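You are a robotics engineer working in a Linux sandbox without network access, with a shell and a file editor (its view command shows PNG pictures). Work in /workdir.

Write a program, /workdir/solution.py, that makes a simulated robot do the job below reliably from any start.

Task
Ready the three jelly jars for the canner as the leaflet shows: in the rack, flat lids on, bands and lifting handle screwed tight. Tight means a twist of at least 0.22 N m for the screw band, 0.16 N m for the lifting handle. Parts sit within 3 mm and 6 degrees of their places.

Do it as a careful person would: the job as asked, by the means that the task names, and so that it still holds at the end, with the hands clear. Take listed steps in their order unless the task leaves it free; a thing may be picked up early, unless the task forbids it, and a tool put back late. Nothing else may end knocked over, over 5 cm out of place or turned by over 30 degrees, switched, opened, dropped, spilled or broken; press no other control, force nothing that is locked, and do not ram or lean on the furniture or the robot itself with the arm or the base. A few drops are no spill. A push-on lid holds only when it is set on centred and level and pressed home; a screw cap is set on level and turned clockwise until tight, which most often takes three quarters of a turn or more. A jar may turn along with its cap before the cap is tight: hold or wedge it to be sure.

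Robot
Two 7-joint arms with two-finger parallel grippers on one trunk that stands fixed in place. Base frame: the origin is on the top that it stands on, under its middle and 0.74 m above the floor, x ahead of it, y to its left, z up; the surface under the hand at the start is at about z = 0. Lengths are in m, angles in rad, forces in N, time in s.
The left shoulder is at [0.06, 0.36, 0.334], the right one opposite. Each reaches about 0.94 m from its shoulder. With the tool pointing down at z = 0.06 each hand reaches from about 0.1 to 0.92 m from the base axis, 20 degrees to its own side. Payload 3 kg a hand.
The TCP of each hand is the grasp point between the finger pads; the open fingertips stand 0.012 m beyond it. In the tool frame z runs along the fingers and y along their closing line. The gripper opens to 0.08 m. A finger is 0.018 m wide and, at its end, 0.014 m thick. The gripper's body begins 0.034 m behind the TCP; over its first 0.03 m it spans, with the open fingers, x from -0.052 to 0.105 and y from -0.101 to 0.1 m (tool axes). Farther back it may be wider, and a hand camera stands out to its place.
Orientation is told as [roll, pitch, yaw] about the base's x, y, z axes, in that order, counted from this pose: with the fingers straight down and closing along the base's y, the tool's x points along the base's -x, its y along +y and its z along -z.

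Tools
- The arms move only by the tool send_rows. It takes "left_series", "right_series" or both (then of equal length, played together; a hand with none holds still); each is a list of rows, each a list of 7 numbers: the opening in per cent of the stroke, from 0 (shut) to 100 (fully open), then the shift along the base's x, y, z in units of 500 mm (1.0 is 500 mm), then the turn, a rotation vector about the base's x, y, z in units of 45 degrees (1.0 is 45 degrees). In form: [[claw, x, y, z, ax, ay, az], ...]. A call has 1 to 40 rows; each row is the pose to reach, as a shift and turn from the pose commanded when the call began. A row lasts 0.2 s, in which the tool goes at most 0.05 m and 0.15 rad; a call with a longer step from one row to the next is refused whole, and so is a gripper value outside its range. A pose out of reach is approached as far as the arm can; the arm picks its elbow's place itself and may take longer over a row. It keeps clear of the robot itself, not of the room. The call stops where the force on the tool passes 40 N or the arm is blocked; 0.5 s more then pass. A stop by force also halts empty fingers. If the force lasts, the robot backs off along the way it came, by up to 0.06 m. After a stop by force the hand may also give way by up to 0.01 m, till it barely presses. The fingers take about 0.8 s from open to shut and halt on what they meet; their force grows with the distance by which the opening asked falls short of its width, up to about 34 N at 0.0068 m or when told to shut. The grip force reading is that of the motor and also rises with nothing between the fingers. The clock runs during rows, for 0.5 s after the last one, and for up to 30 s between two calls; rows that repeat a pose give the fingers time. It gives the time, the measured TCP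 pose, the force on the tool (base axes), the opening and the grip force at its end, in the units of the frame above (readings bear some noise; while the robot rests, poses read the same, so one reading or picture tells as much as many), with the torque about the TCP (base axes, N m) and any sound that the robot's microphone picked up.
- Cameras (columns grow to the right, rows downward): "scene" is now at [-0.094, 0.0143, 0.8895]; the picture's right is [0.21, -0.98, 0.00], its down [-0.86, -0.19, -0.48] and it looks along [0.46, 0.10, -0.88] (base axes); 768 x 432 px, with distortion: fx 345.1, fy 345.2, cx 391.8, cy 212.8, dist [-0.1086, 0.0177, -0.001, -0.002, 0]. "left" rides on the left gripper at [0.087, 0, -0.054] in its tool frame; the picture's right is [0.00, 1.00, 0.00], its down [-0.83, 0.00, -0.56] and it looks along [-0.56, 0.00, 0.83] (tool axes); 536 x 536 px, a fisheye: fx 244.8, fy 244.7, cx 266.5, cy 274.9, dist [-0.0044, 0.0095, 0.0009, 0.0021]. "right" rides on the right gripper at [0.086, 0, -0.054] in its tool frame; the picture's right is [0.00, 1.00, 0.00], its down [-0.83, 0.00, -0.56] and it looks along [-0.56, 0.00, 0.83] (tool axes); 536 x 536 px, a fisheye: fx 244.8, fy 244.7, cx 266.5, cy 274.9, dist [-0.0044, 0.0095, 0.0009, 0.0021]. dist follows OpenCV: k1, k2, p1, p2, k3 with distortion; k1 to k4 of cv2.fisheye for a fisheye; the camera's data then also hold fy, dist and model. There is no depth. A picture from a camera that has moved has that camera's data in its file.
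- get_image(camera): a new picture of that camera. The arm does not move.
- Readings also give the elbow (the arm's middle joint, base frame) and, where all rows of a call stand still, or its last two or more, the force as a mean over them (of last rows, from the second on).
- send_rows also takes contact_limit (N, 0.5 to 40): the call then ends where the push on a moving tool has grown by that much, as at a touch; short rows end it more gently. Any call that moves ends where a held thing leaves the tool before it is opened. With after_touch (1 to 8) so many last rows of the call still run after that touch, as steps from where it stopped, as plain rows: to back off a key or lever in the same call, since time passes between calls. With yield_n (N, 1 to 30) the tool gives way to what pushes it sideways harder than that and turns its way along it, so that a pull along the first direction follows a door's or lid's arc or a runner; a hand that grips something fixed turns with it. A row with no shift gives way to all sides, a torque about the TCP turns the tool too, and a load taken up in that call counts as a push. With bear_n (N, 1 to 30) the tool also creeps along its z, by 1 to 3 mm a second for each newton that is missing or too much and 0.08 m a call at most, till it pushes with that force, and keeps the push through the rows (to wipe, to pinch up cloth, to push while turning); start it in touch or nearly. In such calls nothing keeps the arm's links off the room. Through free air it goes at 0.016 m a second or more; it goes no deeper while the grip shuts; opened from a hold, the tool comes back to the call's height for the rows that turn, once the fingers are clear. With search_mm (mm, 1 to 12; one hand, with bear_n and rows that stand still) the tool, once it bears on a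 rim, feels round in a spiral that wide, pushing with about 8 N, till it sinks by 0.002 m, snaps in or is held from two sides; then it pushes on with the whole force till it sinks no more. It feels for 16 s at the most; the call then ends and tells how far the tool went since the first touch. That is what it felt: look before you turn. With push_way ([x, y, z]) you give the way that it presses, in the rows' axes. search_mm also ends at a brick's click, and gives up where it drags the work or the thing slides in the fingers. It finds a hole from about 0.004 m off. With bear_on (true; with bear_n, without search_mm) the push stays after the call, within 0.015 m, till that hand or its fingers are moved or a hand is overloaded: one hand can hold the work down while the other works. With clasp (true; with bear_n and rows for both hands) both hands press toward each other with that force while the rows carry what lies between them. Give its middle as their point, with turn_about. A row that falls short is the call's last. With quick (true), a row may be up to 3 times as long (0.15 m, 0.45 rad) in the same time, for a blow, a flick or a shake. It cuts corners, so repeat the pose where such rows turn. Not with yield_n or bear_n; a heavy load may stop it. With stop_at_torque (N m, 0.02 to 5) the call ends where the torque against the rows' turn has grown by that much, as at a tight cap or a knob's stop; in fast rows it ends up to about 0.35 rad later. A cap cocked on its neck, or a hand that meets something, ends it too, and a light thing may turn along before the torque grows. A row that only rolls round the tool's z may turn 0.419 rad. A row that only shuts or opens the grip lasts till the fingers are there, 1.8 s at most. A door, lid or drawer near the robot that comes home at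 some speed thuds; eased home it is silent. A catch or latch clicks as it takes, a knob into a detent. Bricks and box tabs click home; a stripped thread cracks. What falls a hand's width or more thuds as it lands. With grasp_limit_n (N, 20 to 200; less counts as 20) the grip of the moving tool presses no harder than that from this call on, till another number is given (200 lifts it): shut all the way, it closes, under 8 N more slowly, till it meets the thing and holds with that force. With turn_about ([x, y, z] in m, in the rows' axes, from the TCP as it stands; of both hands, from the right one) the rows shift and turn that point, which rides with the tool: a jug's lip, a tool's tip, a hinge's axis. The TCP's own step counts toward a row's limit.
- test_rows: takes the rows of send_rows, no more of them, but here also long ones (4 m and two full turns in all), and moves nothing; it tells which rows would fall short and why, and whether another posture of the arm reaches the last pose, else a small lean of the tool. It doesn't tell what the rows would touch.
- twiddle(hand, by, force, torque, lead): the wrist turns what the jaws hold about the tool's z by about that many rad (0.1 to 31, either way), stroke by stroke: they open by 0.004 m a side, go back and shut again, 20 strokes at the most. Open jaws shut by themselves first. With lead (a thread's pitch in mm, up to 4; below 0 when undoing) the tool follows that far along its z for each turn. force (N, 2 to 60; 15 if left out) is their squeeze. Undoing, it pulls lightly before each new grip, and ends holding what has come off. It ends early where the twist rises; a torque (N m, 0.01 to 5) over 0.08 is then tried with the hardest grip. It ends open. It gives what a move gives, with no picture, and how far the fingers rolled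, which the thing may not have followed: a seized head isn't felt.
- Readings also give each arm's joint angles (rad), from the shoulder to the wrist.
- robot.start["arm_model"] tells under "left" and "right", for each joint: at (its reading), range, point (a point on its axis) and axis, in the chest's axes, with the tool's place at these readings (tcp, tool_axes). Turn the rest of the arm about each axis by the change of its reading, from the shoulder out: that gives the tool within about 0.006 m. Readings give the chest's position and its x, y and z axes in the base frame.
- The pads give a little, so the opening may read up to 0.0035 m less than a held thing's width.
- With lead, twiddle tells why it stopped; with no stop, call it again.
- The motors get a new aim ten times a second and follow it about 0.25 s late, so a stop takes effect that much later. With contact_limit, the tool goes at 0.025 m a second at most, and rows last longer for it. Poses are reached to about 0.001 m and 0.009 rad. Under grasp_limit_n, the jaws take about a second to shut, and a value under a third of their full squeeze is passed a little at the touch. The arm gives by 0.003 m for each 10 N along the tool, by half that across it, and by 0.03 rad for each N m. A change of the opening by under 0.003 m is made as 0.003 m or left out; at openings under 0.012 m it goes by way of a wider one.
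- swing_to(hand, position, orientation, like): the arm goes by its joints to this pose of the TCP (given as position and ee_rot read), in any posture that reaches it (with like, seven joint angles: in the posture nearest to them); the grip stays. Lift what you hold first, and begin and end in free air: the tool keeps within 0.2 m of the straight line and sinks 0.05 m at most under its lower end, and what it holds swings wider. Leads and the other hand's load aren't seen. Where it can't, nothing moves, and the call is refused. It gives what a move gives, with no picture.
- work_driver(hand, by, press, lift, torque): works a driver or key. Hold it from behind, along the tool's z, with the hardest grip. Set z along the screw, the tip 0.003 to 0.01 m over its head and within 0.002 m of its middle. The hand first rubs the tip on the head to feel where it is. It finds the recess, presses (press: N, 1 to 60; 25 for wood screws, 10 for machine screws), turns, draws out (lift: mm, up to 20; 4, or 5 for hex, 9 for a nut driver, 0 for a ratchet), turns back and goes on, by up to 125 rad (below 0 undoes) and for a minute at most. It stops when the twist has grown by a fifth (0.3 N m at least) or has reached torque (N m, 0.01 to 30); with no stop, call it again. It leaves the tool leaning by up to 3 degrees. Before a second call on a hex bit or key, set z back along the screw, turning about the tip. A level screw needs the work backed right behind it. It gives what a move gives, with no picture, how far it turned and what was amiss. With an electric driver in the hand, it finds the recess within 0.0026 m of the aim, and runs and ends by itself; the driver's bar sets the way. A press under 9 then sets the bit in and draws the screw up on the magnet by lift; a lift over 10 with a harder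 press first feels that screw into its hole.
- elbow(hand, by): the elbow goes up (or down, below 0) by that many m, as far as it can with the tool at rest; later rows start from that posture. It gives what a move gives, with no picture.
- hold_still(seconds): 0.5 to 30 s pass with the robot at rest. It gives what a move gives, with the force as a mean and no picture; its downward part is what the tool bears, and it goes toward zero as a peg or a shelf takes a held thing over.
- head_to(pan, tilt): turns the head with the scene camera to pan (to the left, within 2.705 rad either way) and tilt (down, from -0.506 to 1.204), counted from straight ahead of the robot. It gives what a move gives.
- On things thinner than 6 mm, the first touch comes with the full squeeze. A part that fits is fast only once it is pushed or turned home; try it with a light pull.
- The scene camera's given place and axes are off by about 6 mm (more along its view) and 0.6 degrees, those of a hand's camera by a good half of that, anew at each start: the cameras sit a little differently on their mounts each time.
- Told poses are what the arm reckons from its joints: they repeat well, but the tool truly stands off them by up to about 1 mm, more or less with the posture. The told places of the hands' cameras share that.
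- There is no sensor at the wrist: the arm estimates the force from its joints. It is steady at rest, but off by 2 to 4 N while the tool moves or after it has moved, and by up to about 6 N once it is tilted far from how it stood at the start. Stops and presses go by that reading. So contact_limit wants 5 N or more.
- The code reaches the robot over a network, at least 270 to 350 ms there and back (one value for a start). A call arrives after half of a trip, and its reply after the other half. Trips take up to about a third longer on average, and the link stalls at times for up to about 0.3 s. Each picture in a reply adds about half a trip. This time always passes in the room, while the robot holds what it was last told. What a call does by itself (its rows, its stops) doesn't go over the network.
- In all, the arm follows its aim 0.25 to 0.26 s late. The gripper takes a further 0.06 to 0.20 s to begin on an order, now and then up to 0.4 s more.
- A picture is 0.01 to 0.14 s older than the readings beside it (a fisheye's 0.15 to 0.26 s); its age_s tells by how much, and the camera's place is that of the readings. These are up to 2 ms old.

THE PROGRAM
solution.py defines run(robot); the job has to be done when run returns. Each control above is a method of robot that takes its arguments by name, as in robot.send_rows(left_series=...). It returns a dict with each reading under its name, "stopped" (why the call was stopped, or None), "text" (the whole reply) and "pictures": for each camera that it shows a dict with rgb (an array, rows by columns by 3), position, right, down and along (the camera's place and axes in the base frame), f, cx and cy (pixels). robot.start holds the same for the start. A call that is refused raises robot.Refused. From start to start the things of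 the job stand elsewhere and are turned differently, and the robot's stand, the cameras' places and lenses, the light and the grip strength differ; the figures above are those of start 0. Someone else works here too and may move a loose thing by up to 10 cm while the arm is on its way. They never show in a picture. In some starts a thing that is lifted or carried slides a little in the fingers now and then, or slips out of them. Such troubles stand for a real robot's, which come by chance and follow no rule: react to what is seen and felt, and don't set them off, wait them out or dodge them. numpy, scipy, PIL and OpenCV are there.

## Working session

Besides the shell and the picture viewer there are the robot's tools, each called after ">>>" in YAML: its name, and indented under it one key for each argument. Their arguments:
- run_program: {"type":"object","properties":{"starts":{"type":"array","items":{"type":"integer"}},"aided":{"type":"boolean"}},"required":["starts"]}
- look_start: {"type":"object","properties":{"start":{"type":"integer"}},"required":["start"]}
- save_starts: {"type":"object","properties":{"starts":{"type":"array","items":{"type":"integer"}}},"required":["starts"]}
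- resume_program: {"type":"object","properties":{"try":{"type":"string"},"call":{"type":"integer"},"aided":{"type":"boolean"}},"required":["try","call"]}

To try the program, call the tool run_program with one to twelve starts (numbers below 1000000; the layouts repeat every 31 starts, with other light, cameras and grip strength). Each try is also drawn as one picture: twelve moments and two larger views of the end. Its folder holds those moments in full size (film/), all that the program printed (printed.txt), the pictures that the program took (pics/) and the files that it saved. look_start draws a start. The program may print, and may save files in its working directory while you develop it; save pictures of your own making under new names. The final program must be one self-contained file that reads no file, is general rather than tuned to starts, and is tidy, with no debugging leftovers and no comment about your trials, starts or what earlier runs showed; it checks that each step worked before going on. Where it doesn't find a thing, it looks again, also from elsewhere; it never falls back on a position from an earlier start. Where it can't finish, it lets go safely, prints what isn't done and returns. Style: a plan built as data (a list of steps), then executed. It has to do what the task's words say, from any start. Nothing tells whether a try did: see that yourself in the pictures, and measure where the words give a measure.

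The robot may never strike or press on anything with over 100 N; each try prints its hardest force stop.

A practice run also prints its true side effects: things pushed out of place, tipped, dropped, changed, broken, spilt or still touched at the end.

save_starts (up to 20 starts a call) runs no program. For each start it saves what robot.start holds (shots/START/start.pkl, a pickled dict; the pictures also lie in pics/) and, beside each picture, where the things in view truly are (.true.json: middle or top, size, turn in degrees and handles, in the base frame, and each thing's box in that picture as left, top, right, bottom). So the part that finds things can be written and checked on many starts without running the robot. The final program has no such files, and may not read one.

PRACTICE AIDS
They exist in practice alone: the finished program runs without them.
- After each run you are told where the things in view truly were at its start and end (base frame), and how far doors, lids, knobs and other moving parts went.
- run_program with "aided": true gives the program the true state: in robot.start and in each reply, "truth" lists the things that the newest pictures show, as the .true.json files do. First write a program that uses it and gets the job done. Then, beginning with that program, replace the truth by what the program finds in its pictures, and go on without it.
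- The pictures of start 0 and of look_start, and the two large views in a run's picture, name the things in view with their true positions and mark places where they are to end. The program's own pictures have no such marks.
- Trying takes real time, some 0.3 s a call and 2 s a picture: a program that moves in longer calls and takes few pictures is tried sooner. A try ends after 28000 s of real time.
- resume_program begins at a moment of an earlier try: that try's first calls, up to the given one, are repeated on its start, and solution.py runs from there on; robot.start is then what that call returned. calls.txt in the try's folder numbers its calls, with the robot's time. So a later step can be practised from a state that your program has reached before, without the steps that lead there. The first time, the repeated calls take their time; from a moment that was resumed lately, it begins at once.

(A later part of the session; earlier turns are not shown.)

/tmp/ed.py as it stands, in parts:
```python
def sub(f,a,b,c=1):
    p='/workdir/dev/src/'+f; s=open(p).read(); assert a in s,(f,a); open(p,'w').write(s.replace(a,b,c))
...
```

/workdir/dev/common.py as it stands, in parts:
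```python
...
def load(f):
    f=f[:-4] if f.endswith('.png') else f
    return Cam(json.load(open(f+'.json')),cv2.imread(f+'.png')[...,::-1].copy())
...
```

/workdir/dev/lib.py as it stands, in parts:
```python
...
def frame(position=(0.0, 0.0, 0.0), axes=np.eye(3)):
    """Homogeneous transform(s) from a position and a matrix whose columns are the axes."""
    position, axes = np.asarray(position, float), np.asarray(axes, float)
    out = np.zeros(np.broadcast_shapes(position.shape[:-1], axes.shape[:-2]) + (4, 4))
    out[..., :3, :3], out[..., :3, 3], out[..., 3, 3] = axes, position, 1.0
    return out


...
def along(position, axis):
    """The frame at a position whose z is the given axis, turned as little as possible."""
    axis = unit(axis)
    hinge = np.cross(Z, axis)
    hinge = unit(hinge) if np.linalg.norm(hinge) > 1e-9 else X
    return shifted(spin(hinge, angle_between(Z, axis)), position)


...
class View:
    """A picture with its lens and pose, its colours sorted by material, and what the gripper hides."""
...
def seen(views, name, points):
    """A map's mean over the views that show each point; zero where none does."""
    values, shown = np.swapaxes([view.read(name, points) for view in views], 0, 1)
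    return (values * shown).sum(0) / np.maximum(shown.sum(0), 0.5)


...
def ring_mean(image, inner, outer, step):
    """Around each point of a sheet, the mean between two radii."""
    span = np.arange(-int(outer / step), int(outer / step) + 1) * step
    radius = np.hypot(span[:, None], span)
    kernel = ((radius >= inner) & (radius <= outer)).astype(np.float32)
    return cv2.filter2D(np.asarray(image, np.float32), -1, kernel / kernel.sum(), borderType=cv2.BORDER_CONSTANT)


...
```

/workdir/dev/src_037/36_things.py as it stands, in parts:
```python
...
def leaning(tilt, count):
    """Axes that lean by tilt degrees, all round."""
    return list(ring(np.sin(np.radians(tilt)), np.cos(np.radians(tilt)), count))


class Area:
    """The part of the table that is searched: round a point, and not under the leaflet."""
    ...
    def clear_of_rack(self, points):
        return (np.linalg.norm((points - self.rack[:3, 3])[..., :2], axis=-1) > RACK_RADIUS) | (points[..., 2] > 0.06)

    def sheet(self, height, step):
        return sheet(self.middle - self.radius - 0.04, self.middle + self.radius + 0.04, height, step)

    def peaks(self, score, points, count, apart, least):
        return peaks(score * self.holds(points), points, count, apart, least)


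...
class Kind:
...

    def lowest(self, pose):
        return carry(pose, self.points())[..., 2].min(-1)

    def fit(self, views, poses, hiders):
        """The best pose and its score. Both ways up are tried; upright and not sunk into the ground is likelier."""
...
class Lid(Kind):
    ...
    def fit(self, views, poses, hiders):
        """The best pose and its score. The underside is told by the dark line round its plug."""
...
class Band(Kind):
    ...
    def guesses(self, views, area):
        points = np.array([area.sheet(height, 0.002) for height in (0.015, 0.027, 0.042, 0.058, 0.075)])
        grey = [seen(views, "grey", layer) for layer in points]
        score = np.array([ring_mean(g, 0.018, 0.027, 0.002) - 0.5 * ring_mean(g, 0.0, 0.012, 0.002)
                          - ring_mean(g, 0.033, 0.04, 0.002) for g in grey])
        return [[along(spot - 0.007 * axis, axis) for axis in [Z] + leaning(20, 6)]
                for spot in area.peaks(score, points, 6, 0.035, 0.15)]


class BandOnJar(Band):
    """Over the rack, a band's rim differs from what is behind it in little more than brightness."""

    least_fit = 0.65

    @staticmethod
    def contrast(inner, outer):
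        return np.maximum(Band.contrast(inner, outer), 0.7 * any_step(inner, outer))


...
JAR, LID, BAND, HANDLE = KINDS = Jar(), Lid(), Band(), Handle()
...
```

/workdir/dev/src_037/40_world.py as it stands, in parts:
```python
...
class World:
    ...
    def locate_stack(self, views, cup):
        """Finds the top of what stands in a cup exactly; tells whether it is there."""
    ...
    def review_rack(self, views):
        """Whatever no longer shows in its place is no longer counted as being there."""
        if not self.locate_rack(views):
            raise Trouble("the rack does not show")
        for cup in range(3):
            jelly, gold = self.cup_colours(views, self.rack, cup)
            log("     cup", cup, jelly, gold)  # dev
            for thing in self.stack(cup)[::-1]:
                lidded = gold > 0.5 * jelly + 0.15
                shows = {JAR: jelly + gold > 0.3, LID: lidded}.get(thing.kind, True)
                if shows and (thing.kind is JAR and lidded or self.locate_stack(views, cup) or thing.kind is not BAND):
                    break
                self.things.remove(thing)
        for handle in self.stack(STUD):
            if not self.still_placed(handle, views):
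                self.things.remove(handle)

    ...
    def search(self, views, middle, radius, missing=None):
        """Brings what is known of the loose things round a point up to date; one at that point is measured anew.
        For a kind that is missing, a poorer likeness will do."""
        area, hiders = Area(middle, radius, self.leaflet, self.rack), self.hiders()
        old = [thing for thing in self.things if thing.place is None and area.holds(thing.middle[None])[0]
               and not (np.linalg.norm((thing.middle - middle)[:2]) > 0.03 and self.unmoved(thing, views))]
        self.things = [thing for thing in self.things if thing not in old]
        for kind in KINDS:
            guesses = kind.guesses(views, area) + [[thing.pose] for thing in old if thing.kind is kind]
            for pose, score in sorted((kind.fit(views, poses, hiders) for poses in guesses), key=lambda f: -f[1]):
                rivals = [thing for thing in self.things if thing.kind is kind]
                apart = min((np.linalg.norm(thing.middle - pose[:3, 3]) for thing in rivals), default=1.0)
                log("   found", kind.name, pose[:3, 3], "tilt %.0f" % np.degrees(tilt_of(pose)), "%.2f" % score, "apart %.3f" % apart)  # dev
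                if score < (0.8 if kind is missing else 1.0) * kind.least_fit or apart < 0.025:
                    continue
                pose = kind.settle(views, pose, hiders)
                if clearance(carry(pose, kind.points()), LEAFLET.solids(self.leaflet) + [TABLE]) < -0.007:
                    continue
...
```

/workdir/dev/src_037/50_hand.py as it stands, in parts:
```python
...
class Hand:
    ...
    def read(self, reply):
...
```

```bash
cd /workdir; cat > /tmp/e9.py <<'EOF'
exec(open('/tmp/ed.py').read())
sub('36_things.py', '''    def lowest(self, pose):
''', '''    def rare_guesses(self, views, area):
        """Guesses at unusual ways of lying, worth trying only when the thing is missing."""
        return []

    def lowest(self, pose):
''')
sub('36_things.py', '''                for spot in area.peaks(score, points, 6, 0.035, 0.15)]


class BandOnJar''', '''                for spot in area.peaks(score, points, 6, 0.035, 0.15)]

    def rare_guesses(self, views, area):
        """On its edge, it is a narrow grey strip from above."""
        points = np.array([area.sheet(height, 0.002) for height in (0.028, 0.042)])
        grey = [seen(views, "grey", layer) for layer in points]
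        score = np.array([ring_mean(g, 0.0, 0.024, 0.002) - ring_mean(g, 0.036, 0.044, 0.002) for g in grey])
        return [[along(spot, axis) for axis in leaning(90, 12)]
                for spot in area.peaks(score * area.clear_of_rack(points), points, 4, 0.035, 0.08)]


class BandOnJar''')
sub('40_world.py', '''            for pose, score in sorted((kind.fit(''', '''            guesses += kind.rare_guesses(views, area) if kind is missing else []
            for pose, score in sorted((kind.fit(''')
sub('40_world.py', '''                if shows and (thing.kind is JAR and lidded or self.locate_stack(views, cup) or thing.kind is not BAND):
''', '''                doubtful = thing.kind is BAND and not (self.tight[cup] and lidded)
                if shows and (thing.kind is JAR and lidded or self.locate_stack(views, cup) or not doubtful):
''')
EOF
python3 /tmp/e9.py; diff -r dev/src dev/src_037; python3 dev/build.py /tmp/cand.py final; grep -n "def survey" -A26 dev/src/60_job.py; grep -n "def look\b" -A16 dev/src/50_hand.py; sed -n 262,275p dev/src/40_world.py
cat > /tmp/t133.py <<'EOF'
import sys,json,time,numpy as np,cv2
sys.path.insert(0,'/tmp'); import cand as S
def view(n):
    d=json.load(open(f'/workdir/runs/037_start133/pics/{n}.json')); d['rgb']=cv2.imread(f'/workdir/runs/037_start133/pics/{n}.png')[...,::-1].copy()
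    return S.View(d)
for names in (['397_left','399_left','401_left','404_right','406_right','408_right'],['404_right','406_right','408_right'],['382_left','384_left','386_left','389_right','391_right','393_right']):
    views=[view(n) for n in names]
    area=S.Area(np.array([0.31,-0.06,0.]),0.6,S.frame((0.6,0.,0.)),S.frame((0.305,-0.061,0.)))
    t=time.time()
    for g in S.BAND.rare_guesses(views,area):
        p,s=S.BAND.fit(views,g,[])
        print(g[0][:3,3].round(3),p[:3,3].round(3),p[:3,2].round(2),round(float(s),2))
    print('t',time.time()-t)
EOF
timeout 50 python3 /tmp/t133.py
```

```text
diff -r dev/src/36_things.py dev/src_037/36_things.py
98,101d97
<     def rare_guesses(self, views, area):
<         """Guesses at unusual ways of lying, worth trying only when the thing is missing."""
<         return []
< 
234,241d229
< 
<     def rare_guesses(self, views, area):
<         """On its edge, it is a narrow grey strip from above."""
<         points = np.array([area.sheet(height, 0.002) for height in (0.028, 0.042)])
<         grey = [seen(views, "grey", layer) for layer in points]
<         score = np.array([ring_mean(g, 0.0, 0.024, 0.002) - ring_mean(g, 0.036, 0.044, 0.002) for g in grey])
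<         return [[along(spot, axis) for axis in leaning(90, 12)]
<                 for spot in area.peaks(score * area.clear_of_rack(points), points, 4, 0.035, 0.08)]
diff -r dev/src/40_world.py dev/src_037/40_world.py
188,189c188
<                 doubtful = thing.kind is BAND and not (self.tight[cup] and lidded)
<                 if shows and (thing.kind is JAR and lidded or self.locate_stack(views, cup) or not doubtful):
---
>                 if shows and (thing.kind is JAR and lidded or self.locate_stack(views, cup) or thing.kind is not BAND):
245d243
<             guesses += kind.rare_guesses(views, area) if kind is missing else []
69:    def survey(self, missing=None):
70-        """Looks over the whole table."""
71-        world, views = self.world, {}
72-        for hand in self.hands:
73-            if not hand.calibrated:
74-                self.calibrate(self.use(hand))
75-            out = np.sign(hand.chain.shoulder[1])
76-            middle = np.array([0.35, world.rack[1, 3] + 0.23 * out, 0.0])
77-            views[hand] = middle, self.overview(middle, 0.4)
78-        self.overviews = [view for _, some in views.values() for view in some]
79-        if world.leaflet is None:
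80-            world.measure_table(self.overviews)
81-        if not world.measure_fixtures(self.overviews):
82-            raise Trouble("the boards or the leaflet do not show")
83-        for middle, some in views.values():
84-            world.search(some, middle, 0.31, missing)
85-
86-    def look_again(self, middle):
87-        """Looks closely round a point where something went otherwise than planned."""
88-        views = self.overview(np.array([np.clip(middle[0], 0.26, 0.48), middle[1], 0.0]), 0.3)
89-        if np.linalg.norm(middle - self.world.rack[:3, 3]) < 0.25:
90-            self.world.review_rack(views)
91-        self.world.search(views, middle * (1.0, 1.0, 0.0), 0.22)
92-
93-    # ---- planning
94-
95-    def plan_release(self, hand, kind, grip, seats, costs, without):
362:    def look(self):
363-        picture = self.robot.get_image(camera=self.side)["pictures"][self.side]
364-        keep_picture(self, picture)  # dev
365-        return View(picture, self.pose @ self.mount, self.pose, self.width, self.felt)
366-
367-    def viewpoints(self, target, distance, headings, leans):
368-        """Tool poses, by heading and lean, in which the camera looks at a point from that distance."""
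369-        sight = self.mount[:3, 3] + distance * self.mount[:3, 2]
370-        return frame(target) @ spin(Z, headings)[:, None] @ spin(Y, leans) @ frame(axes=TOOL_DOWN) @ frame(-sight)
371-
372-    def look_from(self, target, distance, heading, lean=0.0, leeway=0.8):
373-        """A picture of a point, along about the given heading; none if there is no such place."""
374-        headings, leans = heading + np.linspace(-leeway, leeway, 9), np.radians([-15.0, 0.0, 15.0, 30.0])
375-        poses = self.viewpoints(target, distance, headings, leans).reshape(-1, 4, 4)
376-        costs = 1.5 * np.abs(headings - heading)[:, None] + 4.0 * np.abs(leans - lean)
377-        return [self.past_load(self.look())] if self.go_to_best(poses, costs.ravel()) else []
378-
                self.adopt(thing, views)
                check(kind.name, thing.pose)  # dev
        for lid in self.loose(LID):
            if abs(lid.middle[2] + LID.bottom - PEDESTAL_TOP) < 1e-4 and clearance(lid.middle[None], self.pedestals) > 0.01:
                self.pedestals.append(Solid(frame(lid.middle * (1.0, 1.0, 0.0)), (0.017, PEDESTAL_TOP - 0.001)))

    def free_spots(self, views, without=()):
        """Points of bare felt, each with the room that it has round it."""
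        spots = grid(np.arange(0.16, 0.56, 0.035), self.rack[1, 3] + np.arange(-0.49, 0.5, 0.035), (0.0,))
        bare = seen(views, "felt", spots[:, None] + np.vstack([ring(0.02, 0.0, 6), ring(0.045, 0.0, 12)])).mean(-1)
        room = clearance(spots[:, None] + 0.008 * Z, self.solids(without)[1:], most=0.12)
        return spots[(bare > 0.85) & (room > 0.05)], room[(bare > 0.85) & (room > 0.05)]


[0.424 0.046 0.028] [0.423 0.046 0.029] [-0.89  0.41 -0.2 ] 0.18
[0.116 0.372 0.028] [0.115 0.381 0.013] [-0.95 -0.31 -0.  ] 0.25
[0.496 0.106 0.028] [0.494 0.101 0.031] [0.43 0.89 0.15] 0.18
[ 0.234 -0.42   0.042] [ 0.222 -0.423  0.032] [-0.94  0.33 -0.09] 0.23
t 1.8038921356201172
[0.346 0.452 0.042] [0.348 0.453 0.042] [ 1.    0.   -0.02] 0.15
[0.338 0.488 0.028] [0.348 0.491 0.037] [-1.   -0.05  0.  ] 0.17
[0.116 0.374 0.028] [0.122 0.373 0.019] [-0.01  1.    0.01] 0.19
[ 0.22  -0.42   0.028] [ 0.206 -0.422  0.02 ] [-0.56 -0.81 -0.17] 0.24
t 1.0419859886169434
[0.422 0.046 0.028] [0.418 0.048 0.027] [-0.66  0.73  0.16] 0.2
[ 0.23  -0.422  0.042] [ 0.222 -0.422  0.032] [-0.97  0.22 -0.11] 0.24
[0.494 0.104 0.028] [0.492 0.102 0.03 ] [-0.71  0.7   0.01] 0.21
[ 0.496 -0.274  0.028] [ 0.496 -0.274  0.017] [-0.82  0.5   0.28] 0.19
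t 1.9395277500152588
```

```bash
cd /workdir; cp dev/src_037/36_things.py dev/src/36_things.py; sed -i '/rare_guesses/d' dev/src/40_world.py; python3 dev/build.py solution.py final; python3 -m py_compile solution.py; diff solution.py dev/final_037.py; grep -n "self.tight" solution.py; cp solution.py dev/final_038.py
```

```text
1250,1251c1250
<                 doubtful = thing.kind is BAND and not (self.tight[cup] and lidded)
<                 if shows and (thing.kind is JAR and lidded or self.locate_stack(views, cup) or not doubtful):
---
>                 if shows and (thing.kind is JAR and lidded or self.locate_stack(views, cup) or thing.kind is not BAND):
1106:        self.turned, self.tight = [0.0] * (STUD + 1), [False] * (STUD + 1)
1250:                doubtful = thing.kind is BAND and not (self.tight[cup] and lidded)
1484:        costs = costs + self.tightness(goals, opening, without)
1490:        costs = costs[best] + 0.5 * self.tightness(ways, opening, without).max(1)
```

>>> run_program:
  starts: [141,142,143,144,145,146,147,148,149,150]

```text
start 141: the program ran to its end; ended at 863 s after 435 calls; force stops 1, the hardest at 40 N; side effects: none; picture: runs/038_start141/film.png
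truly, at the start (base frame, m): canning rack middle [0.352, 0.19, 0.013], turned -90.0 degrees; currant jelly jar middle [0.272, 0.479, 0.031], turned -1.0 degrees; flat lid middle [0.283, -0.014, 0.029], turned -91.0 degrees; currant jelly jar middle [0.328, 0.358, 0.043], turned -65.0 degrees; flat lid middle [0.371, -0.015, 0.029], turned -91.0 degrees; currant jelly jar middle [0.414, 0.39, 0.043], turned -90.0 degrees; flat lid middle [0.458, -0.017, 0.029], turned -91.0 degrees; lifting handle middle [0.496, 0.428, 0.02], turned -137.0 degrees; screw band middle [0.224, -0.151, 0.014], turned 46.0 degrees; screw band middle [0.375, -0.113, 0.02], turned 55.0 degrees; screw band middle [0.486, -0.118, 0.02], turned 98.0 degrees; canning leaflet middle [0.632, 0.19, 0.133], turned -90.0 degrees; yellow t-shirt middle [0.537, -0.285, 0.006], its own corners (two of the hem, then the upper outer ends) [[0.371, -0.409, 0.002], [0.703, -0.409, 0.002], [0.605, -0.306, 0.005], [0.468, -0.301, 0.005]], the middle of its top edge [0.537, -0.385, 0.006], 51% lying open; jar board middle [0.362, 0.39, 0.02], turned -90.0 degrees; lid board middle [0.37, -0.058, 0.014], turned -91.0 degrees
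truly, at the end (base frame, m): canning rack middle [0.361, 0.199, 0.013], turned -90.0 degrees; currant jelly jar middle [0.336, 0.155, 0.034], turned -63.0 degrees; flat lid middle [0.334, 0.244, 0.065], turned 168.0 degrees; currant jelly jar middle [0.413, 0.2, 0.034], turned -100.0 degrees; flat lid middle [0.413, 0.201, 0.065], turned -82.0 degrees; currant jelly jar middle [0.334, 0.245, 0.034], turned 3.0 degrees; flat lid middle [0.336, 0.155, 0.065], turned -108.0 degrees; lifting handle middle [0.361, 0.199, 0.072], turned 143.0 degrees; screw band middle [0.336, 0.155, 0.062], turned -114.0 degrees; screw band middle [0.413, 0.2, 0.062], turned -64.0 degrees; screw band middle [0.334, 0.245, 0.062], turned -12.0 degrees; jar board middle [0.362, 0.39, 0.02], turned -90.0 degrees; yellow t-shirt middle [0.537, -0.285, 0.006], its own corners (two of the hem, then the upper outer ends) [[0.371, -0.409, 0.002], [0.703, -0.409, 0.002], [0.605, -0.306, 0.005], [0.468, -0.301, 0.005]], the middle of its top edge [0.537, -0.385, 0.006], 51% lying open
Trying again: the left hand did not get where it was sent (stopped in row 10 (left hand): the force on the tool changed by as much as was asked; the commanded pose now lies on the row's line, as far along as the tool got)
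The jars are ready for the canner.

start 142: the program ran to its end; ended at 901 s after 460 calls; force stops 0; side effects: none; picture: runs/038_start142/film.png
truly, at the start (base frame, m): canning rack middle [0.352, -0.01, 0.013], turned -90.0 degrees; currant jelly jar middle [0.151, 0.153, 0.027], turned -85.0 degrees; flat lid middle [0.28, -0.203, 0.029], turned -99.0 degrees; currant jelly jar middle [0.315, 0.26, 0.038], turned 101.0 degrees; flat lid middle [0.367, -0.216, 0.029], turned -99.0 degrees; currant jelly jar middle [0.414, 0.19, 0.043], turned -90.0 degrees; flat lid middle [0.454, -0.229, 0.029], turned -99.0 degrees; lifting handle middle [0.495, 0.131, 0.019], turned -143.0 degrees; screw band middle [0.25, -0.325, 0.02], turned -100.0 degrees; screw band middle [0.359, -0.328, 0.02], turned -170.0 degrees; screw band middle [0.441, -0.314, 0.02], turned -99.0 degrees; canning leaflet middle [0.632, -0.01, 0.133], turned -90.0 degrees; yellow t-shirt middle [0.537, -0.485, 0.006], its own corners (two of the hem, then the upper outer ends) [[0.371, -0.609, 0.002], [0.703, -0.609, 0.002], [0.605, -0.506, 0.005], [0.468, -0.501, 0.005]], the middle of its top edge [0.537, -0.585, 0.006], 51% lying open; lid board middle [0.36, -0.259, 0.014], turned -99.0 degrees; jar board middle [0.362, 0.19, 0.02], turned -90.0 degrees
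truly, at the end (base frame, m): canning rack middle [0.358, -0.017, 0.013], turned -93.0 degrees; currant jelly jar middle [0.33, -0.06, 0.034], turned -17.0 degrees; flat lid middle [0.409, -0.018, 0.065], turned -137.0 degrees; currant jelly jar middle [0.334, 0.03, 0.034], turned 109.0 degrees; flat lid middle [0.334, 0.03, 0.065], turned -93.0 degrees; currant jelly jar middle [0.409, -0.019, 0.034], turned -158.0 degrees; flat lid middle [0.33, -0.061, 0.065], turned -133.0 degrees; lifting handle middle [0.358, -0.017, 0.072], turned -49.0 degrees; screw band middle [0.33, -0.06, 0.062], turned 157.0 degrees; screw band middle [0.334, 0.03, 0.062], turned 36.0 degrees; screw band middle [0.409, -0.019, 0.062], turned 138.0 degrees; yellow t-shirt middle [0.537, -0.485, 0.006], its own corners (two of the hem, then the upper outer ends) [[0.371, -0.609, 0.002], [0.703, -0.609, 0.002], [0.605, -0.506, 0.005], [0.468, -0.501, 0.005]], the middle of its top edge [0.537, -0.585, 0.006], 51% lying open; jar board middle [0.362, 0.19, 0.02], turned -90.0 degrees
The jars are ready for the canner.

start 143: the program ran to its end; ended at 884 s after 447 calls; force stops 0; side effects: none; picture: runs/038_start143/film.png
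truly, at the start (base frame, m): canning rack middle [0.352, 0.19, 0.013], turned -90.0 degrees; currant jelly jar middle [0.225, 0.467, 0.037], turned -25.0 degrees; flat lid middle [0.274, 0.013, 0.029], turned -101.0 degrees; currant jelly jar middle [0.329, 0.39, 0.043], turned -90.0 degrees; flat lid middle [0.36, -0.004, 0.029], turned -101.0 degrees; currant jelly jar middle [0.42, 0.317, 0.037], turned -167.0 degrees; flat lid middle [0.446, -0.021, 0.029], turned -101.0 degrees; lifting handle middle [0.43, 0.412, 0.023], turned 31.0 degrees; screw band middle [0.208, -0.079, 0.017], turned 39.0 degrees; screw band middle [0.346, -0.114, 0.02], turned -105.0 degrees; screw band middle [0.43, -0.105, 0.02], turned -101.0 degrees; canning leaflet middle [0.64, 0.195, 0.133], turned -88.0 degrees; jar board middle [0.362, 0.39, 0.02], turned -90.0 degrees; yellow t-shirt middle [0.537, -0.285, 0.006], its own corners (two of the hem, then the upper outer ends) [[0.371, -0.409, 0.002], [0.703, -0.409, 0.002], [0.605, -0.306, 0.005], [0.468, -0.301, 0.005]], the middle of its top edge [0.537, -0.385, 0.006], 51% lying open; lid board middle [0.352, -0.046, 0.014], turned -101.0 degrees
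truly, at the end (base frame, m): canning rack middle [0.36, 0.201, 0.013], turned -93.0 degrees; currant jelly jar middle [0.332, 0.157, 0.034], turned 48.0 degrees; flat lid middle [0.413, 0.198, 0.065], turned -155.0 degrees; currant jelly jar middle [0.413, 0.199, 0.034], turned -158.0 degrees; flat lid middle [0.336, 0.247, 0.065], turned -108.0 degrees; currant jelly jar middle [0.335, 0.247, 0.034], turned 177.0 degrees; flat lid middle [0.332, 0.157, 0.065], turned -127.0 degrees; lifting handle middle [0.36, 0.201, 0.072], turned -20.0 degrees; screw band middle [0.332, 0.157, 0.062], turned -138.0 degrees; screw band middle [0.335, 0.247, 0.062], turned 117.0 degrees; screw band middle [0.413, 0.199, 0.062], turned 91.0 degrees; jar board middle [0.362, 0.39, 0.02], turned -90.0 degrees; yellow t-shirt middle [0.537, -0.285, 0.006], its own corners (two of the hem, then the upper outer ends) [[0.371, -0.409, 0.002], [0.703, -0.409, 0.002], [0.605, -0.306, 0.005], [0.468, -0.301, 0.005]], the middle of its top edge [0.537, -0.385, 0.006], 51% lying open
Trying again: the lid is no longer between the fingers
Trying again: the handle is no longer between the fingers
The jars are ready for the canner.

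start 144: the program ran to its end; ended at 1210 s after 588 calls; force stops 0; side effects: none; picture: runs/038_start144/film.png
truly, at the start (base frame, m): canning rack middle [0.352, 0.19, 0.013], turned -90.0 degrees; currant jelly jar middle [0.222, 0.484, 0.031], turned -115.0 degrees; flat lid middle [0.274, -0.003, 0.029], turned -89.0 degrees; currant jelly jar middle [0.329, 0.39, 0.043], turned -90.0 degrees; flat lid middle [0.362, -0.001, 0.029], turned -89.0 degrees; currant jelly jar middle [0.414, 0.39, 0.043], turned -90.0 degrees; flat lid middle [0.45, 0.001, 0.029], turned -89.0 degrees; lifting handle middle [0.462, 0.416, 0.019], turned -23.0 degrees; screw band middle [0.237, -0.127, 0.015], turned 15.0 degrees; screw band middle [0.361, -0.137, 0.017], turned 73.0 degrees; screw band middle [0.476, -0.1, 0.02], turned -120.0 degrees; canning leaflet middle [0.644, 0.126, 0.133], turned -91.0 degrees; yellow t-shirt middle [0.537, -0.285, 0.006], its own corners (two of the hem, then the upper outer ends) [[0.371, -0.409, 0.002], [0.703, -0.409, 0.002], [0.605, -0.306, 0.005], [0.468, -0.301, 0.005]], the middle of its top edge [0.537, -0.385, 0.006], 51% lying open; jar board middle [0.362, 0.39, 0.02], turned -90.0 degrees; lid board middle [0.363, -0.044, 0.014], turned -89.0 degrees
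truly, at the end (base frame, m): canning rack middle [0.363, 0.198, 0.013], turned -90.0 degrees; currant jelly jar middle [0.337, 0.154, 0.034], turned 150.0 degrees; flat lid middle [0.337, 0.244, 0.065], turned -113.0 degrees; currant jelly jar middle [0.415, 0.198, 0.034], turned -148.0 degrees; flat lid middle [0.415, 0.198, 0.065], turned -74.0 degrees; currant jelly jar middle [0.337, 0.244, 0.034], turned -41.0 degrees; flat lid middle [0.336, 0.154, 0.065], turned -125.0 degrees; lifting handle middle [0.363, 0.198, 0.072], turned -164.0 degrees; screw band middle [0.415, 0.198, 0.062], turned 174.0 degrees; screw band middle [0.337, 0.154, 0.062], turned 180.0 degrees; screw band middle [0.337, 0.244, 0.062], turned -125.0 degrees; jar board middle [0.362, 0.39, 0.02], turned -90.0 degrees; yellow t-shirt middle [0.537, -0.285, 0.006], its own corners (two of the hem, then the upper outer ends) [[0.371, -0.409, 0.002], [0.703, -0.409, 0.002], [0.605, -0.306, 0.005], [0.468, -0.301, 0.005]], the middle of its top edge [0.537, -0.385, 0.006], 51% lying open
Trying again: the left arm has no way to put the jar down
Trying again: the band does not sit in its place
The jars are ready for the canner.

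start 145: the program ran to its end; ended at 1046 s after 457 calls; force stops 0; side effects: none; picture: runs/038_start145/film.png
truly, at the start (base frame, m): canning rack middle [0.352, -0.06, 0.013], turned -90.0 degrees; currant jelly jar middle [0.253, 0.172, 0.043], turned 171.0 degrees; flat lid middle [0.264, -0.252, 0.029], turned -90.0 degrees; currant jelly jar middle [0.51, 0.212, 0.037], turned -83.0 degrees; flat lid middle [0.352, -0.252, 0.029], turned -90.0 degrees; currant jelly jar middle [0.338, 0.162, 0.043], turned -145.0 degrees; flat lid middle [0.44, -0.252, 0.029], turned -90.0 degrees; lifting handle middle [0.409, 0.086, 0.018], turned -74.0 degrees; screw band middle [0.266, -0.375, 0.02], turned -29.0 degrees; screw band middle [0.362, -0.387, 0.017], turned 178.0 degrees; screw band middle [0.485, -0.345, 0.019], turned -91.0 degrees; canning leaflet middle [0.64, -0.088, 0.133], turned -89.0 degrees; yellow t-shirt middle [0.537, -0.535, 0.006], its own corners (two of the hem, then the upper outer ends) [[0.371, -0.659, 0.002], [0.703, -0.659, 0.002], [0.605, -0.556, 0.005], [0.468, -0.551, 0.005]], the middle of its top edge [0.537, -0.635, 0.006], 51% lying open; jar board middle [0.362, 0.14, 0.02], turned -90.0 degrees; lid board middle [0.352, -0.295, 0.014], turned -90.0 degrees
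truly, at the end (base frame, m): canning rack middle [0.355, -0.068, 0.013], turned -101.0 degrees; currant jelly jar middle [0.339, -0.02, 0.034], turned 78.0 degrees; flat lid middle [0.323, -0.107, 0.065], turned -74.0 degrees; currant jelly jar middle [0.323, -0.108, 0.034], turned -21.0 degrees; flat lid middle [0.406, -0.079, 0.065], turned -141.0 degrees; currant jelly jar middle [0.406, -0.078, 0.034], turned 170.0 degrees; flat lid middle [0.339, -0.02, 0.065], turned -130.0 degrees; lifting handle middle [0.409, 0.086, 0.018], turned -74.0 degrees; screw band middle [0.266, -0.412, 0.028], turned 22.0 degrees; screw band middle [0.339, -0.02, 0.062], turned 81.0 degrees; screw band middle [0.406, -0.078, 0.062], turned 149.0 degrees; yellow t-shirt middle [0.537, -0.535, 0.006], its own corners (two of the hem, then the upper outer ends) [[0.371, -0.659, 0.002], [0.703, -0.659, 0.002], [0.605, -0.556, 0.005], [0.468, -0.551, 0.005]], the middle of its top edge [0.537, -0.635, 0.006], 51% lying open; jar board middle [0.362, 0.14, 0.02], turned -90.0 degrees; lid board middle [0.352, -0.295, 0.014], turned -90.0 degrees
Trying again: the jar does not go down into its place
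Trying again: the band is no longer between the fingers
Trying again: no band shows on the table
Trying again: no band shows on the table
Trying again: no band shows on the table
Trying again: no band shows on the table
Trying again: no band shows on the table
Trying again: no band shows on the table
Not done: screw band onto jar 3; screw band of jar 3 tight; lifting handle onto the stud; lifting handle tight

start 146: the program ran to its end; ended at 1182 s after 524 calls; force stops 3, the hardest at 40 N; side effects: none; picture: runs/038_start146/film.png
truly, at the start (base frame, m): canning rack middle [0.352, -0.11, 0.013], turned -90.0 degrees; currant jelly jar middle [0.239, 0.116, 0.043], turned 169.0 degrees; flat lid middle [0.293, -0.295, 0.029], turned -94.0 degrees; currant jelly jar middle [0.335, 0.11, 0.043], turned -84.0 degrees; flat lid middle [0.38, -0.301, 0.029], turned -94.0 degrees; currant jelly jar middle [0.428, 0.105, 0.043], turned -2.0 degrees; flat lid middle [0.468, -0.306, 0.029], turned -94.0 degrees; lifting handle middle [0.581, 0.16, 0.012], turned -178.0 degrees; screw band middle [0.261, -0.421, 0.016], turned -146.0 degrees; screw band middle [0.367, -0.409, 0.02], turned 33.0 degrees; screw band middle [0.482, -0.4, 0.02], turned 3.0 degrees; canning leaflet middle [0.64, -0.126, 0.133], turned -88.0 degrees; lid board middle [0.378, -0.344, 0.014], turned -94.0 degrees; yellow t-shirt middle [0.537, -0.585, 0.006], its own corners (two of the hem, then the upper outer ends) [[0.371, -0.709, 0.002], [0.703, -0.709, 0.002], [0.605, -0.606, 0.005], [0.468, -0.601, 0.005]], the middle of its top edge [0.537, -0.685, 0.006], 51% lying open; jar board middle [0.362, 0.09, 0.02], turned -90.0 degrees
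truly, at the end (base frame, m): canning rack middle [0.356, -0.114, 0.013], turned -90.0 degrees; currant jelly jar middle [0.331, -0.159, 0.034], turned 3.0 degrees; flat lid middle [0.33, -0.069, 0.065], turned 121.0 degrees; currant jelly jar middle [0.409, -0.113, 0.034], turned 86.0 degrees; flat lid middle [0.409, -0.114, 0.065], turned -105.0 degrees; currant jelly jar middle [0.331, -0.069, 0.034], turned -71.0 degrees; flat lid middle [0.331, -0.159, 0.065], turned -124.0 degrees; lifting handle middle [0.356, -0.114, 0.072], turned 76.0 degrees; screw band middle [0.331, -0.159, 0.062], turned -71.0 degrees; screw band middle [0.409, -0.113, 0.062], turned -63.0 degrees; screw band middle [0.331, -0.069, 0.062], turned -46.0 degrees; yellow t-shirt middle [0.537, -0.585, 0.006], its own corners (two of the hem, then the upper outer ends) [[0.371, -0.709, 0.002], [0.703, -0.709, 0.002], [0.605, -0.606, 0.005], [0.468, -0.601, 0.005]], the middle of its top edge [0.537, -0.685, 0.006], 51% lying open; jar board middle [0.362, 0.09, 0.02], turned -90.0 degrees; lid board middle [0.377, -0.344, 0.014], turned -94.0 degrees
Trying again: the left arm has no clear way
Trying again: the left arm has no clear way
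Trying again: the left arm has no clear way
Trying again: the left arm has no clear way
The jars are ready for the canner.

start 147: the program ran to its end; ended at 1093 s after 536 calls; force stops 0; side effects: none; picture: runs/038_start147/film.png
truly, at the start (base frame, m): canning rack middle [0.352, -0.01, 0.013], turned -90.0 degrees; currant jelly jar middle [0.245, 0.179, 0.043], turned -89.0 degrees; flat lid middle [0.258, -0.207, 0.029], turned -92.0 degrees; currant jelly jar middle [0.33, 0.181, 0.043], turned -89.0 degrees; flat lid middle [0.346, -0.211, 0.029], turned -92.0 degrees; currant jelly jar middle [0.415, 0.183, 0.043], turned -89.0 degrees; flat lid middle [0.434, -0.215, 0.029], turned -92.0 degrees; lifting handle middle [0.499, 0.243, 0.019], turned 54.0 degrees; screw band middle [0.238, -0.276, 0.02], turned 173.0 degrees; screw band middle [0.341, -0.334, 0.02], turned -65.0 degrees; screw band middle [0.484, -0.313, 0.016], turned 2.0 degrees; canning leaflet middle [0.636, -0.013, 0.133], turned -89.0 degrees; yellow t-shirt middle [0.537, -0.485, 0.006], its own corners (two of the hem, then the upper outer ends) [[0.371, -0.609, 0.002], [0.703, -0.609, 0.002], [0.605, -0.506, 0.005], [0.468, -0.501, 0.005]], the middle of its top edge [0.537, -0.585, 0.006], 51% lying open; lid board middle [0.344, -0.254, 0.014], turned -92.0 degrees; jar board middle [0.363, 0.182, 0.02], turned -89.0 degrees
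truly, at the end (base frame, m): canning rack middle [0.356, -0.006, 0.013], turned -90.0 degrees; currant jelly jar middle [0.329, -0.051, 0.034], turned -155.0 degrees; flat lid middle [0.33, 0.038, 0.065], turned 177.0 degrees; currant jelly jar middle [0.408, -0.006, 0.034], turned -139.0 degrees; flat lid middle [0.409, -0.007, 0.065], turned -99.0 degrees; currant jelly jar middle [0.33, 0.039, 0.034], turned -134.0 degrees; flat lid middle [0.33, -0.051, 0.065], turned -143.0 degrees; lifting handle middle [0.356, -0.006, 0.072], turned -126.0 degrees; screw band middle [0.329, -0.051, 0.062], turned -51.0 degrees; screw band middle [0.408, -0.006, 0.062], turned -155.0 degrees; screw band middle [0.33, 0.039, 0.062], turned -85.0 degrees; yellow t-shirt middle [0.537, -0.485, 0.006], its own corners (two of the hem, then the upper outer ends) [[0.371, -0.609, 0.002], [0.703, -0.609, 0.002], [0.605, -0.506, 0.005], [0.468, -0.501, 0.005]], the middle of its top edge [0.537, -0.585, 0.006], 51% lying open; jar board middle [0.362, 0.182, 0.02], turned -89.0 degrees
The jars are ready for the canner.

start 148: the program ran to its end; ended at 1282 s after 554 calls; force stops 1, the hardest at 40 N; side effects: none; picture: runs/038_start148/film.png
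truly, at the start (base frame, m): canning rack middle [0.352, -0.11, 0.013], turned -90.0 degrees; currant jelly jar middle [0.19, 0.095, 0.037], turned -8.0 degrees; flat lid middle [0.288, -0.314, 0.029], turned -88.0 degrees; currant jelly jar middle [0.28, 0.101, 0.043], turned -60.0 degrees; flat lid middle [0.376, -0.311, 0.029], turned -88.0 degrees; currant jelly jar middle [0.415, 0.05, 0.043], turned -81.0 degrees; flat lid middle [0.464, -0.308, 0.029], turned -88.0 degrees; lifting handle middle [0.361, 0.152, 0.019], turned -1.0 degrees; screw band middle [0.246, -0.444, 0.014], turned -131.0 degrees; screw band middle [0.387, -0.429, 0.02], turned 2.0 degrees; screw band middle [0.465, -0.427, 0.02], turned -113.0 degrees; canning leaflet middle [0.63, -0.132, 0.133], turned -91.0 degrees; lid board middle [0.377, -0.354, 0.014], turned -88.0 degrees; yellow t-shirt middle [0.537, -0.585, 0.006], its own corners (two of the hem, then the upper outer ends) [[0.371, -0.709, 0.002], [0.703, -0.709, 0.002], [0.605, -0.606, 0.005], [0.468, -0.601, 0.005]], the middle of its top edge [0.537, -0.685, 0.006], 51% lying open; jar board middle [0.362, 0.09, 0.02], turned -90.0 degrees
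truly, at the end (base frame, m): canning rack middle [0.353, -0.112, 0.013], turned -92.0 degrees; currant jelly jar middle [0.326, -0.156, 0.034], turned -17.0 degrees; flat lid middle [0.326, -0.155, 0.065], turned -102.0 degrees; currant jelly jar middle [0.328, -0.066, 0.034], turned -170.0 degrees; flat lid middle [0.328, -0.067, 0.065], turned -179.0 degrees; currant jelly jar middle [0.405, -0.114, 0.034], turned 174.0 degrees; flat lid middle [0.405, -0.114, 0.065], turned -110.0 degrees; lifting handle middle [0.353, -0.112, 0.072], turned -77.0 degrees; screw band middle [0.326, -0.156, 0.062], turned -171.0 degrees; screw band middle [0.405, -0.114, 0.062], turned -134.0 degrees; screw band middle [0.328, -0.066, 0.062], turned 111.0 degrees; yellow t-shirt middle [0.537, -0.585, 0.006], its own corners (two of the hem, then the upper outer ends) [[0.371, -0.709, 0.002], [0.703, -0.709, 0.002], [0.605, -0.606, 0.005], [0.468, -0.601, 0.005]], the middle of its top edge [0.537, -0.685, 0.006], 51% lying open; jar board middle [0.362, 0.09, 0.02], turned -90.0 degrees; lid board middle [0.377, -0.354, 0.014], turned -88.0 degrees
The jars are ready for the canner.

start 149: the program ran to its end; ended at 932 s after 470 calls; force stops 0; side effects: none; picture: runs/038_start149/film.png
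truly, at the start (base frame, m): canning rack middle [0.352, 0.19, 0.013], turned -90.0 degrees; flat lid middle [0.249, 0.006, 0.029], turned -86.0 degrees; currant jelly jar middle [0.339, 0.41, 0.043], turned -91.0 degrees; flat lid middle [0.337, 0.011, 0.029], turned -86.0 degrees; currant jelly jar middle [0.433, 0.439, 0.043], turned -5.0 degrees; flat lid middle [0.425, 0.017, 0.029], turned -86.0 degrees; lifting handle middle [0.51, 0.455, 0.019], turned 30.0 degrees; screw band middle [0.222, -0.075, 0.02], turned 38.0 degrees; screw band middle [0.342, -0.074, 0.02], turned -86.0 degrees; screw band middle [0.481, -0.112, 0.014], turned 19.0 degrees; canning leaflet middle [0.638, 0.204, 0.133], turned -91.0 degrees; yellow t-shirt middle [0.537, -0.285, 0.006], its own corners (two of the hem, then the upper outer ends) [[0.371, -0.409, 0.002], [0.703, -0.409, 0.002], [0.605, -0.306, 0.005], [0.468, -0.301, 0.005]], the middle of its top edge [0.537, -0.385, 0.006], 51% lying open; jar board middle [0.372, 0.409, 0.02], turned -91.0 degrees; lid board middle [0.339, -0.031, 0.014], turned -86.0 degrees
truly, at the end (base frame, m): canning rack middle [0.368, 0.212, 0.013], turned -89.0 degrees; currant jelly jar middle [0.344, 0.167, 0.034], turned 174.0 degrees; flat lid middle [0.344, 0.167, 0.065], turned -124.0 degrees; currant jelly jar middle [0.42, 0.213, 0.034], turned 61.0 degrees; flat lid middle [0.421, 0.212, 0.065], turned -100.0 degrees; currant jelly jar middle [0.341, 0.257, 0.034], turned -67.0 degrees; flat lid middle [0.341, 0.257, 0.065], turned -91.0 degrees; lifting handle middle [0.368, 0.212, 0.072], turned -42.0 degrees; screw band middle [0.341, 0.257, 0.062], turned -128.0 degrees; screw band middle [0.42, 0.213, 0.062],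 turned 146.0 degrees; screw band middle [0.344, 0.167, 0.062], turned -59.0 degrees; jar board middle [0.372, 0.409, 0.02], turned -91.0 degrees; yellow t-shirt middle [0.537, -0.285, 0.006], its own corners (two of the hem, then the upper outer ends) [[0.371, -0.409, 0.002], [0.703, -0.409, 0.002], [0.605, -0.306, 0.005], [0.468, -0.301, 0.005]], the middle of its top edge [0.537, -0.385, 0.006], 51% lying open
The jars are ready for the canner.

start 150: the program ran to its end; ended at 996 s after 482 calls; force stops 4, the hardest at 40 N; side effects: none; picture: runs/038_start150/film.png
truly, at the start (base frame, m): canning rack middle [0.352, -0.11, 0.013], turned -90.0 degrees; currant jelly jar middle [0.188, 0.117, 0.031], turned 141.0 degrees; flat lid middle [0.279, -0.3, 0.029], turned -97.0 degrees; currant jelly jar middle [0.282, 0.064, 0.043], turned 122.0 degrees; flat lid middle [0.367, -0.311, 0.029], turned -97.0 degrees; currant jelly jar middle [0.417, 0.059, 0.043], turned 90.0 degrees; flat lid middle [0.454, -0.321, 0.029], turned -97.0 degrees; lifting handle middle [0.378, 0.133, 0.019], turned 135.0 degrees; screw band middle [0.236, -0.385, 0.02], turned -69.0 degrees; screw band middle [0.357, -0.396, 0.02], turned -97.0 degrees; screw band middle [0.468, -0.43, 0.02], turned -131.0 degrees; canning leaflet middle [0.632, -0.11, 0.133], turned -90.0 degrees; yellow t-shirt middle [0.537, -0.585, 0.006], its own corners (two of the hem, then the upper outer ends) [[0.371, -0.709, 0.002], [0.703, -0.709, 0.002], [0.605, -0.606, 0.005], [0.468, -0.601, 0.005]], the middle of its top edge [0.537, -0.685, 0.006], 51% lying open; lid board middle [0.362, -0.353, 0.014], turned -97.0 degrees; jar board middle [0.366, 0.089,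 0.02], turned -93.0 degrees
truly, at the end (base frame, m): canning rack middle [0.359, -0.121, 0.013], turned -91.0 degrees; currant jelly jar middle [0.332, -0.166, 0.034], turned 114.0 degrees; flat lid middle [0.334, -0.076, 0.065], turned -39.0 degrees; currant jelly jar middle [0.334, -0.076, 0.034], turned 72.0 degrees; flat lid middle [0.411, -0.122, 0.065], turned -92.0 degrees; currant jelly jar middle [0.411, -0.122, 0.034], turned 6.0 degrees; flat lid middle [0.332, -0.166, 0.065], turned -179.0 degrees; lifting handle middle [0.359, -0.121, 0.072], turned -92.0 degrees; screw band middle [0.332, -0.166, 0.062], turned 32.0 degrees; screw band middle [0.411, -0.122, 0.062], turned -116.0 degrees; screw band middle [0.334, -0.076, 0.062], turned -179.0 degrees; yellow t-shirt middle [0.537, -0.585, 0.006], its own corners (two of the hem, then the upper outer ends) [[0.371, -0.709, 0.002], [0.703, -0.709, 0.002], [0.605, -0.606, 0.005], [0.468, -0.601, 0.005]], the middle of its top edge [0.537, -0.685, 0.006], 51% lying open; jar board middle [0.366, 0.089, 0.02], turned -92.0 degrees; lid board middle [0.362, -0.353, 0.014], turned -97.0 degrees
Trying again: the right arm has no clear way
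The jars are ready for the canner.
```

```bash
cd /workdir; cmp solution.py runs/038_start150/solution.py && echo "solution.py is the file that was run"; grep -c "# dev" solution.py; grep -n "open(\|pickle\|truth" solution.py | head
```

```text
solution.py is the file that was run
0
```

View /workdir/runs/038_start145/film.png

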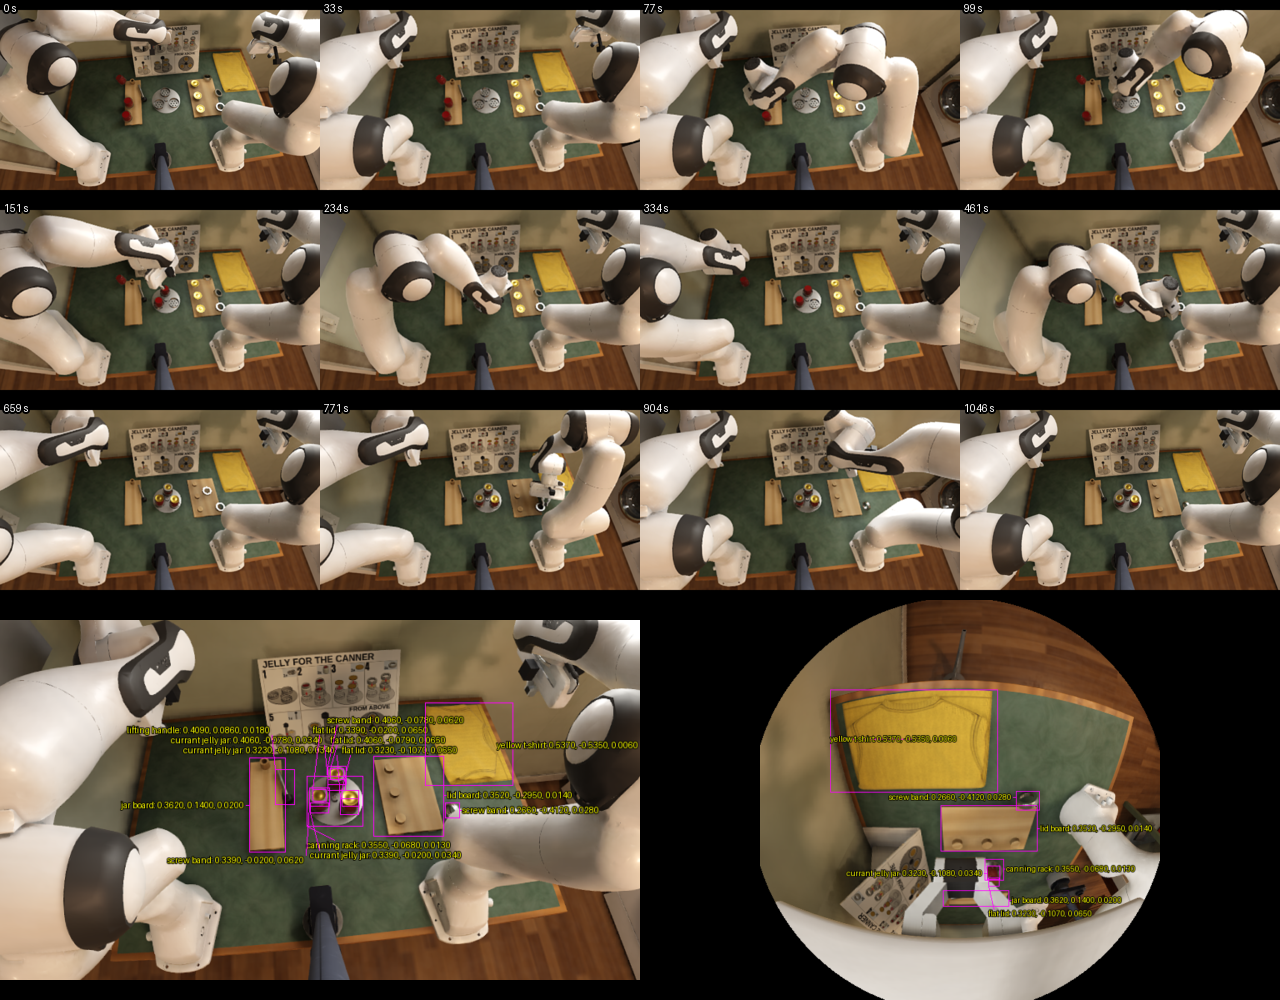

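View /workdir/runs/038_start150/film.png

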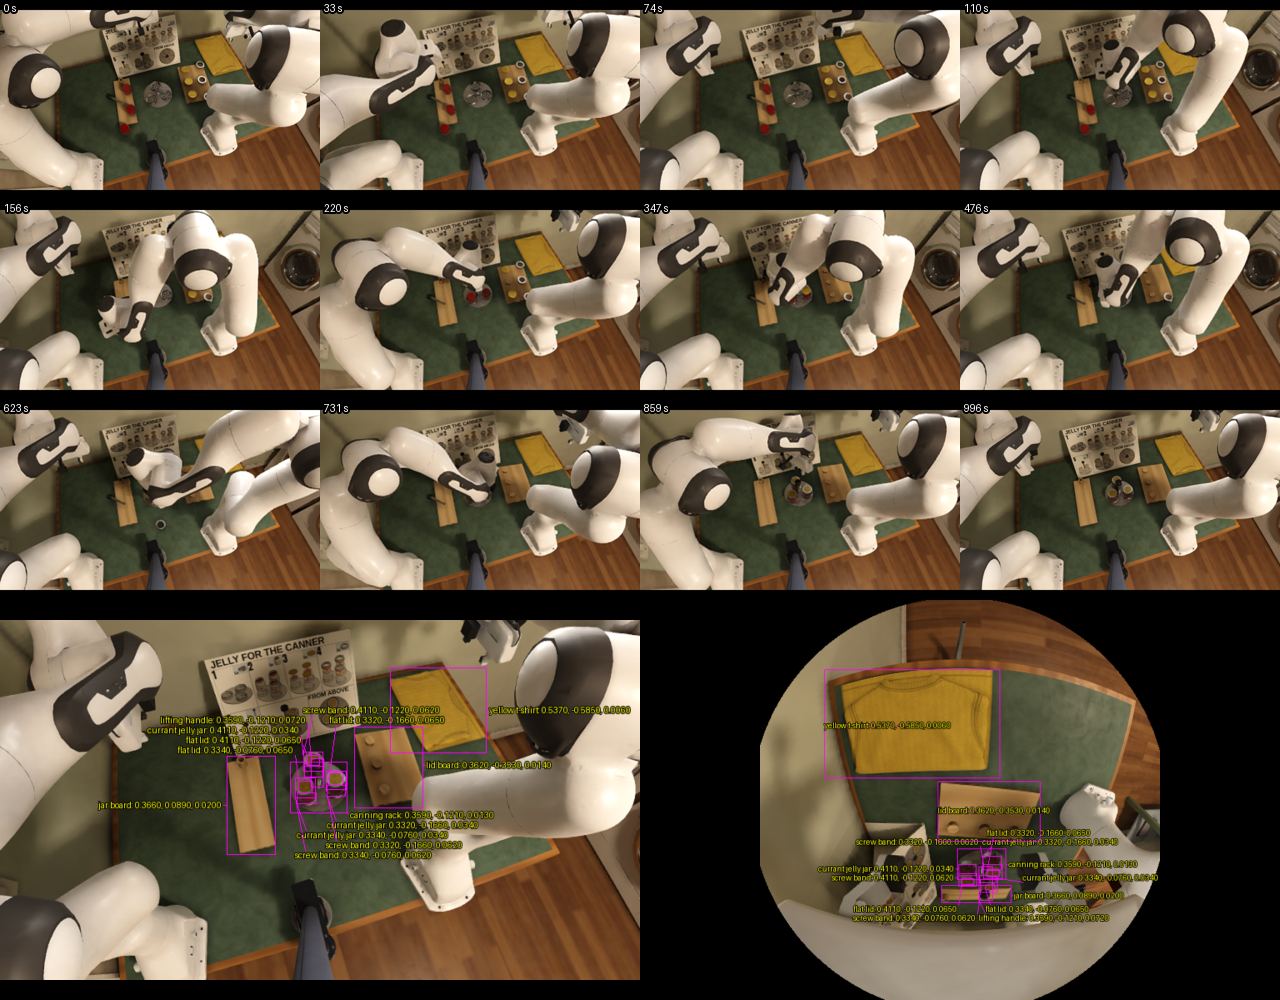

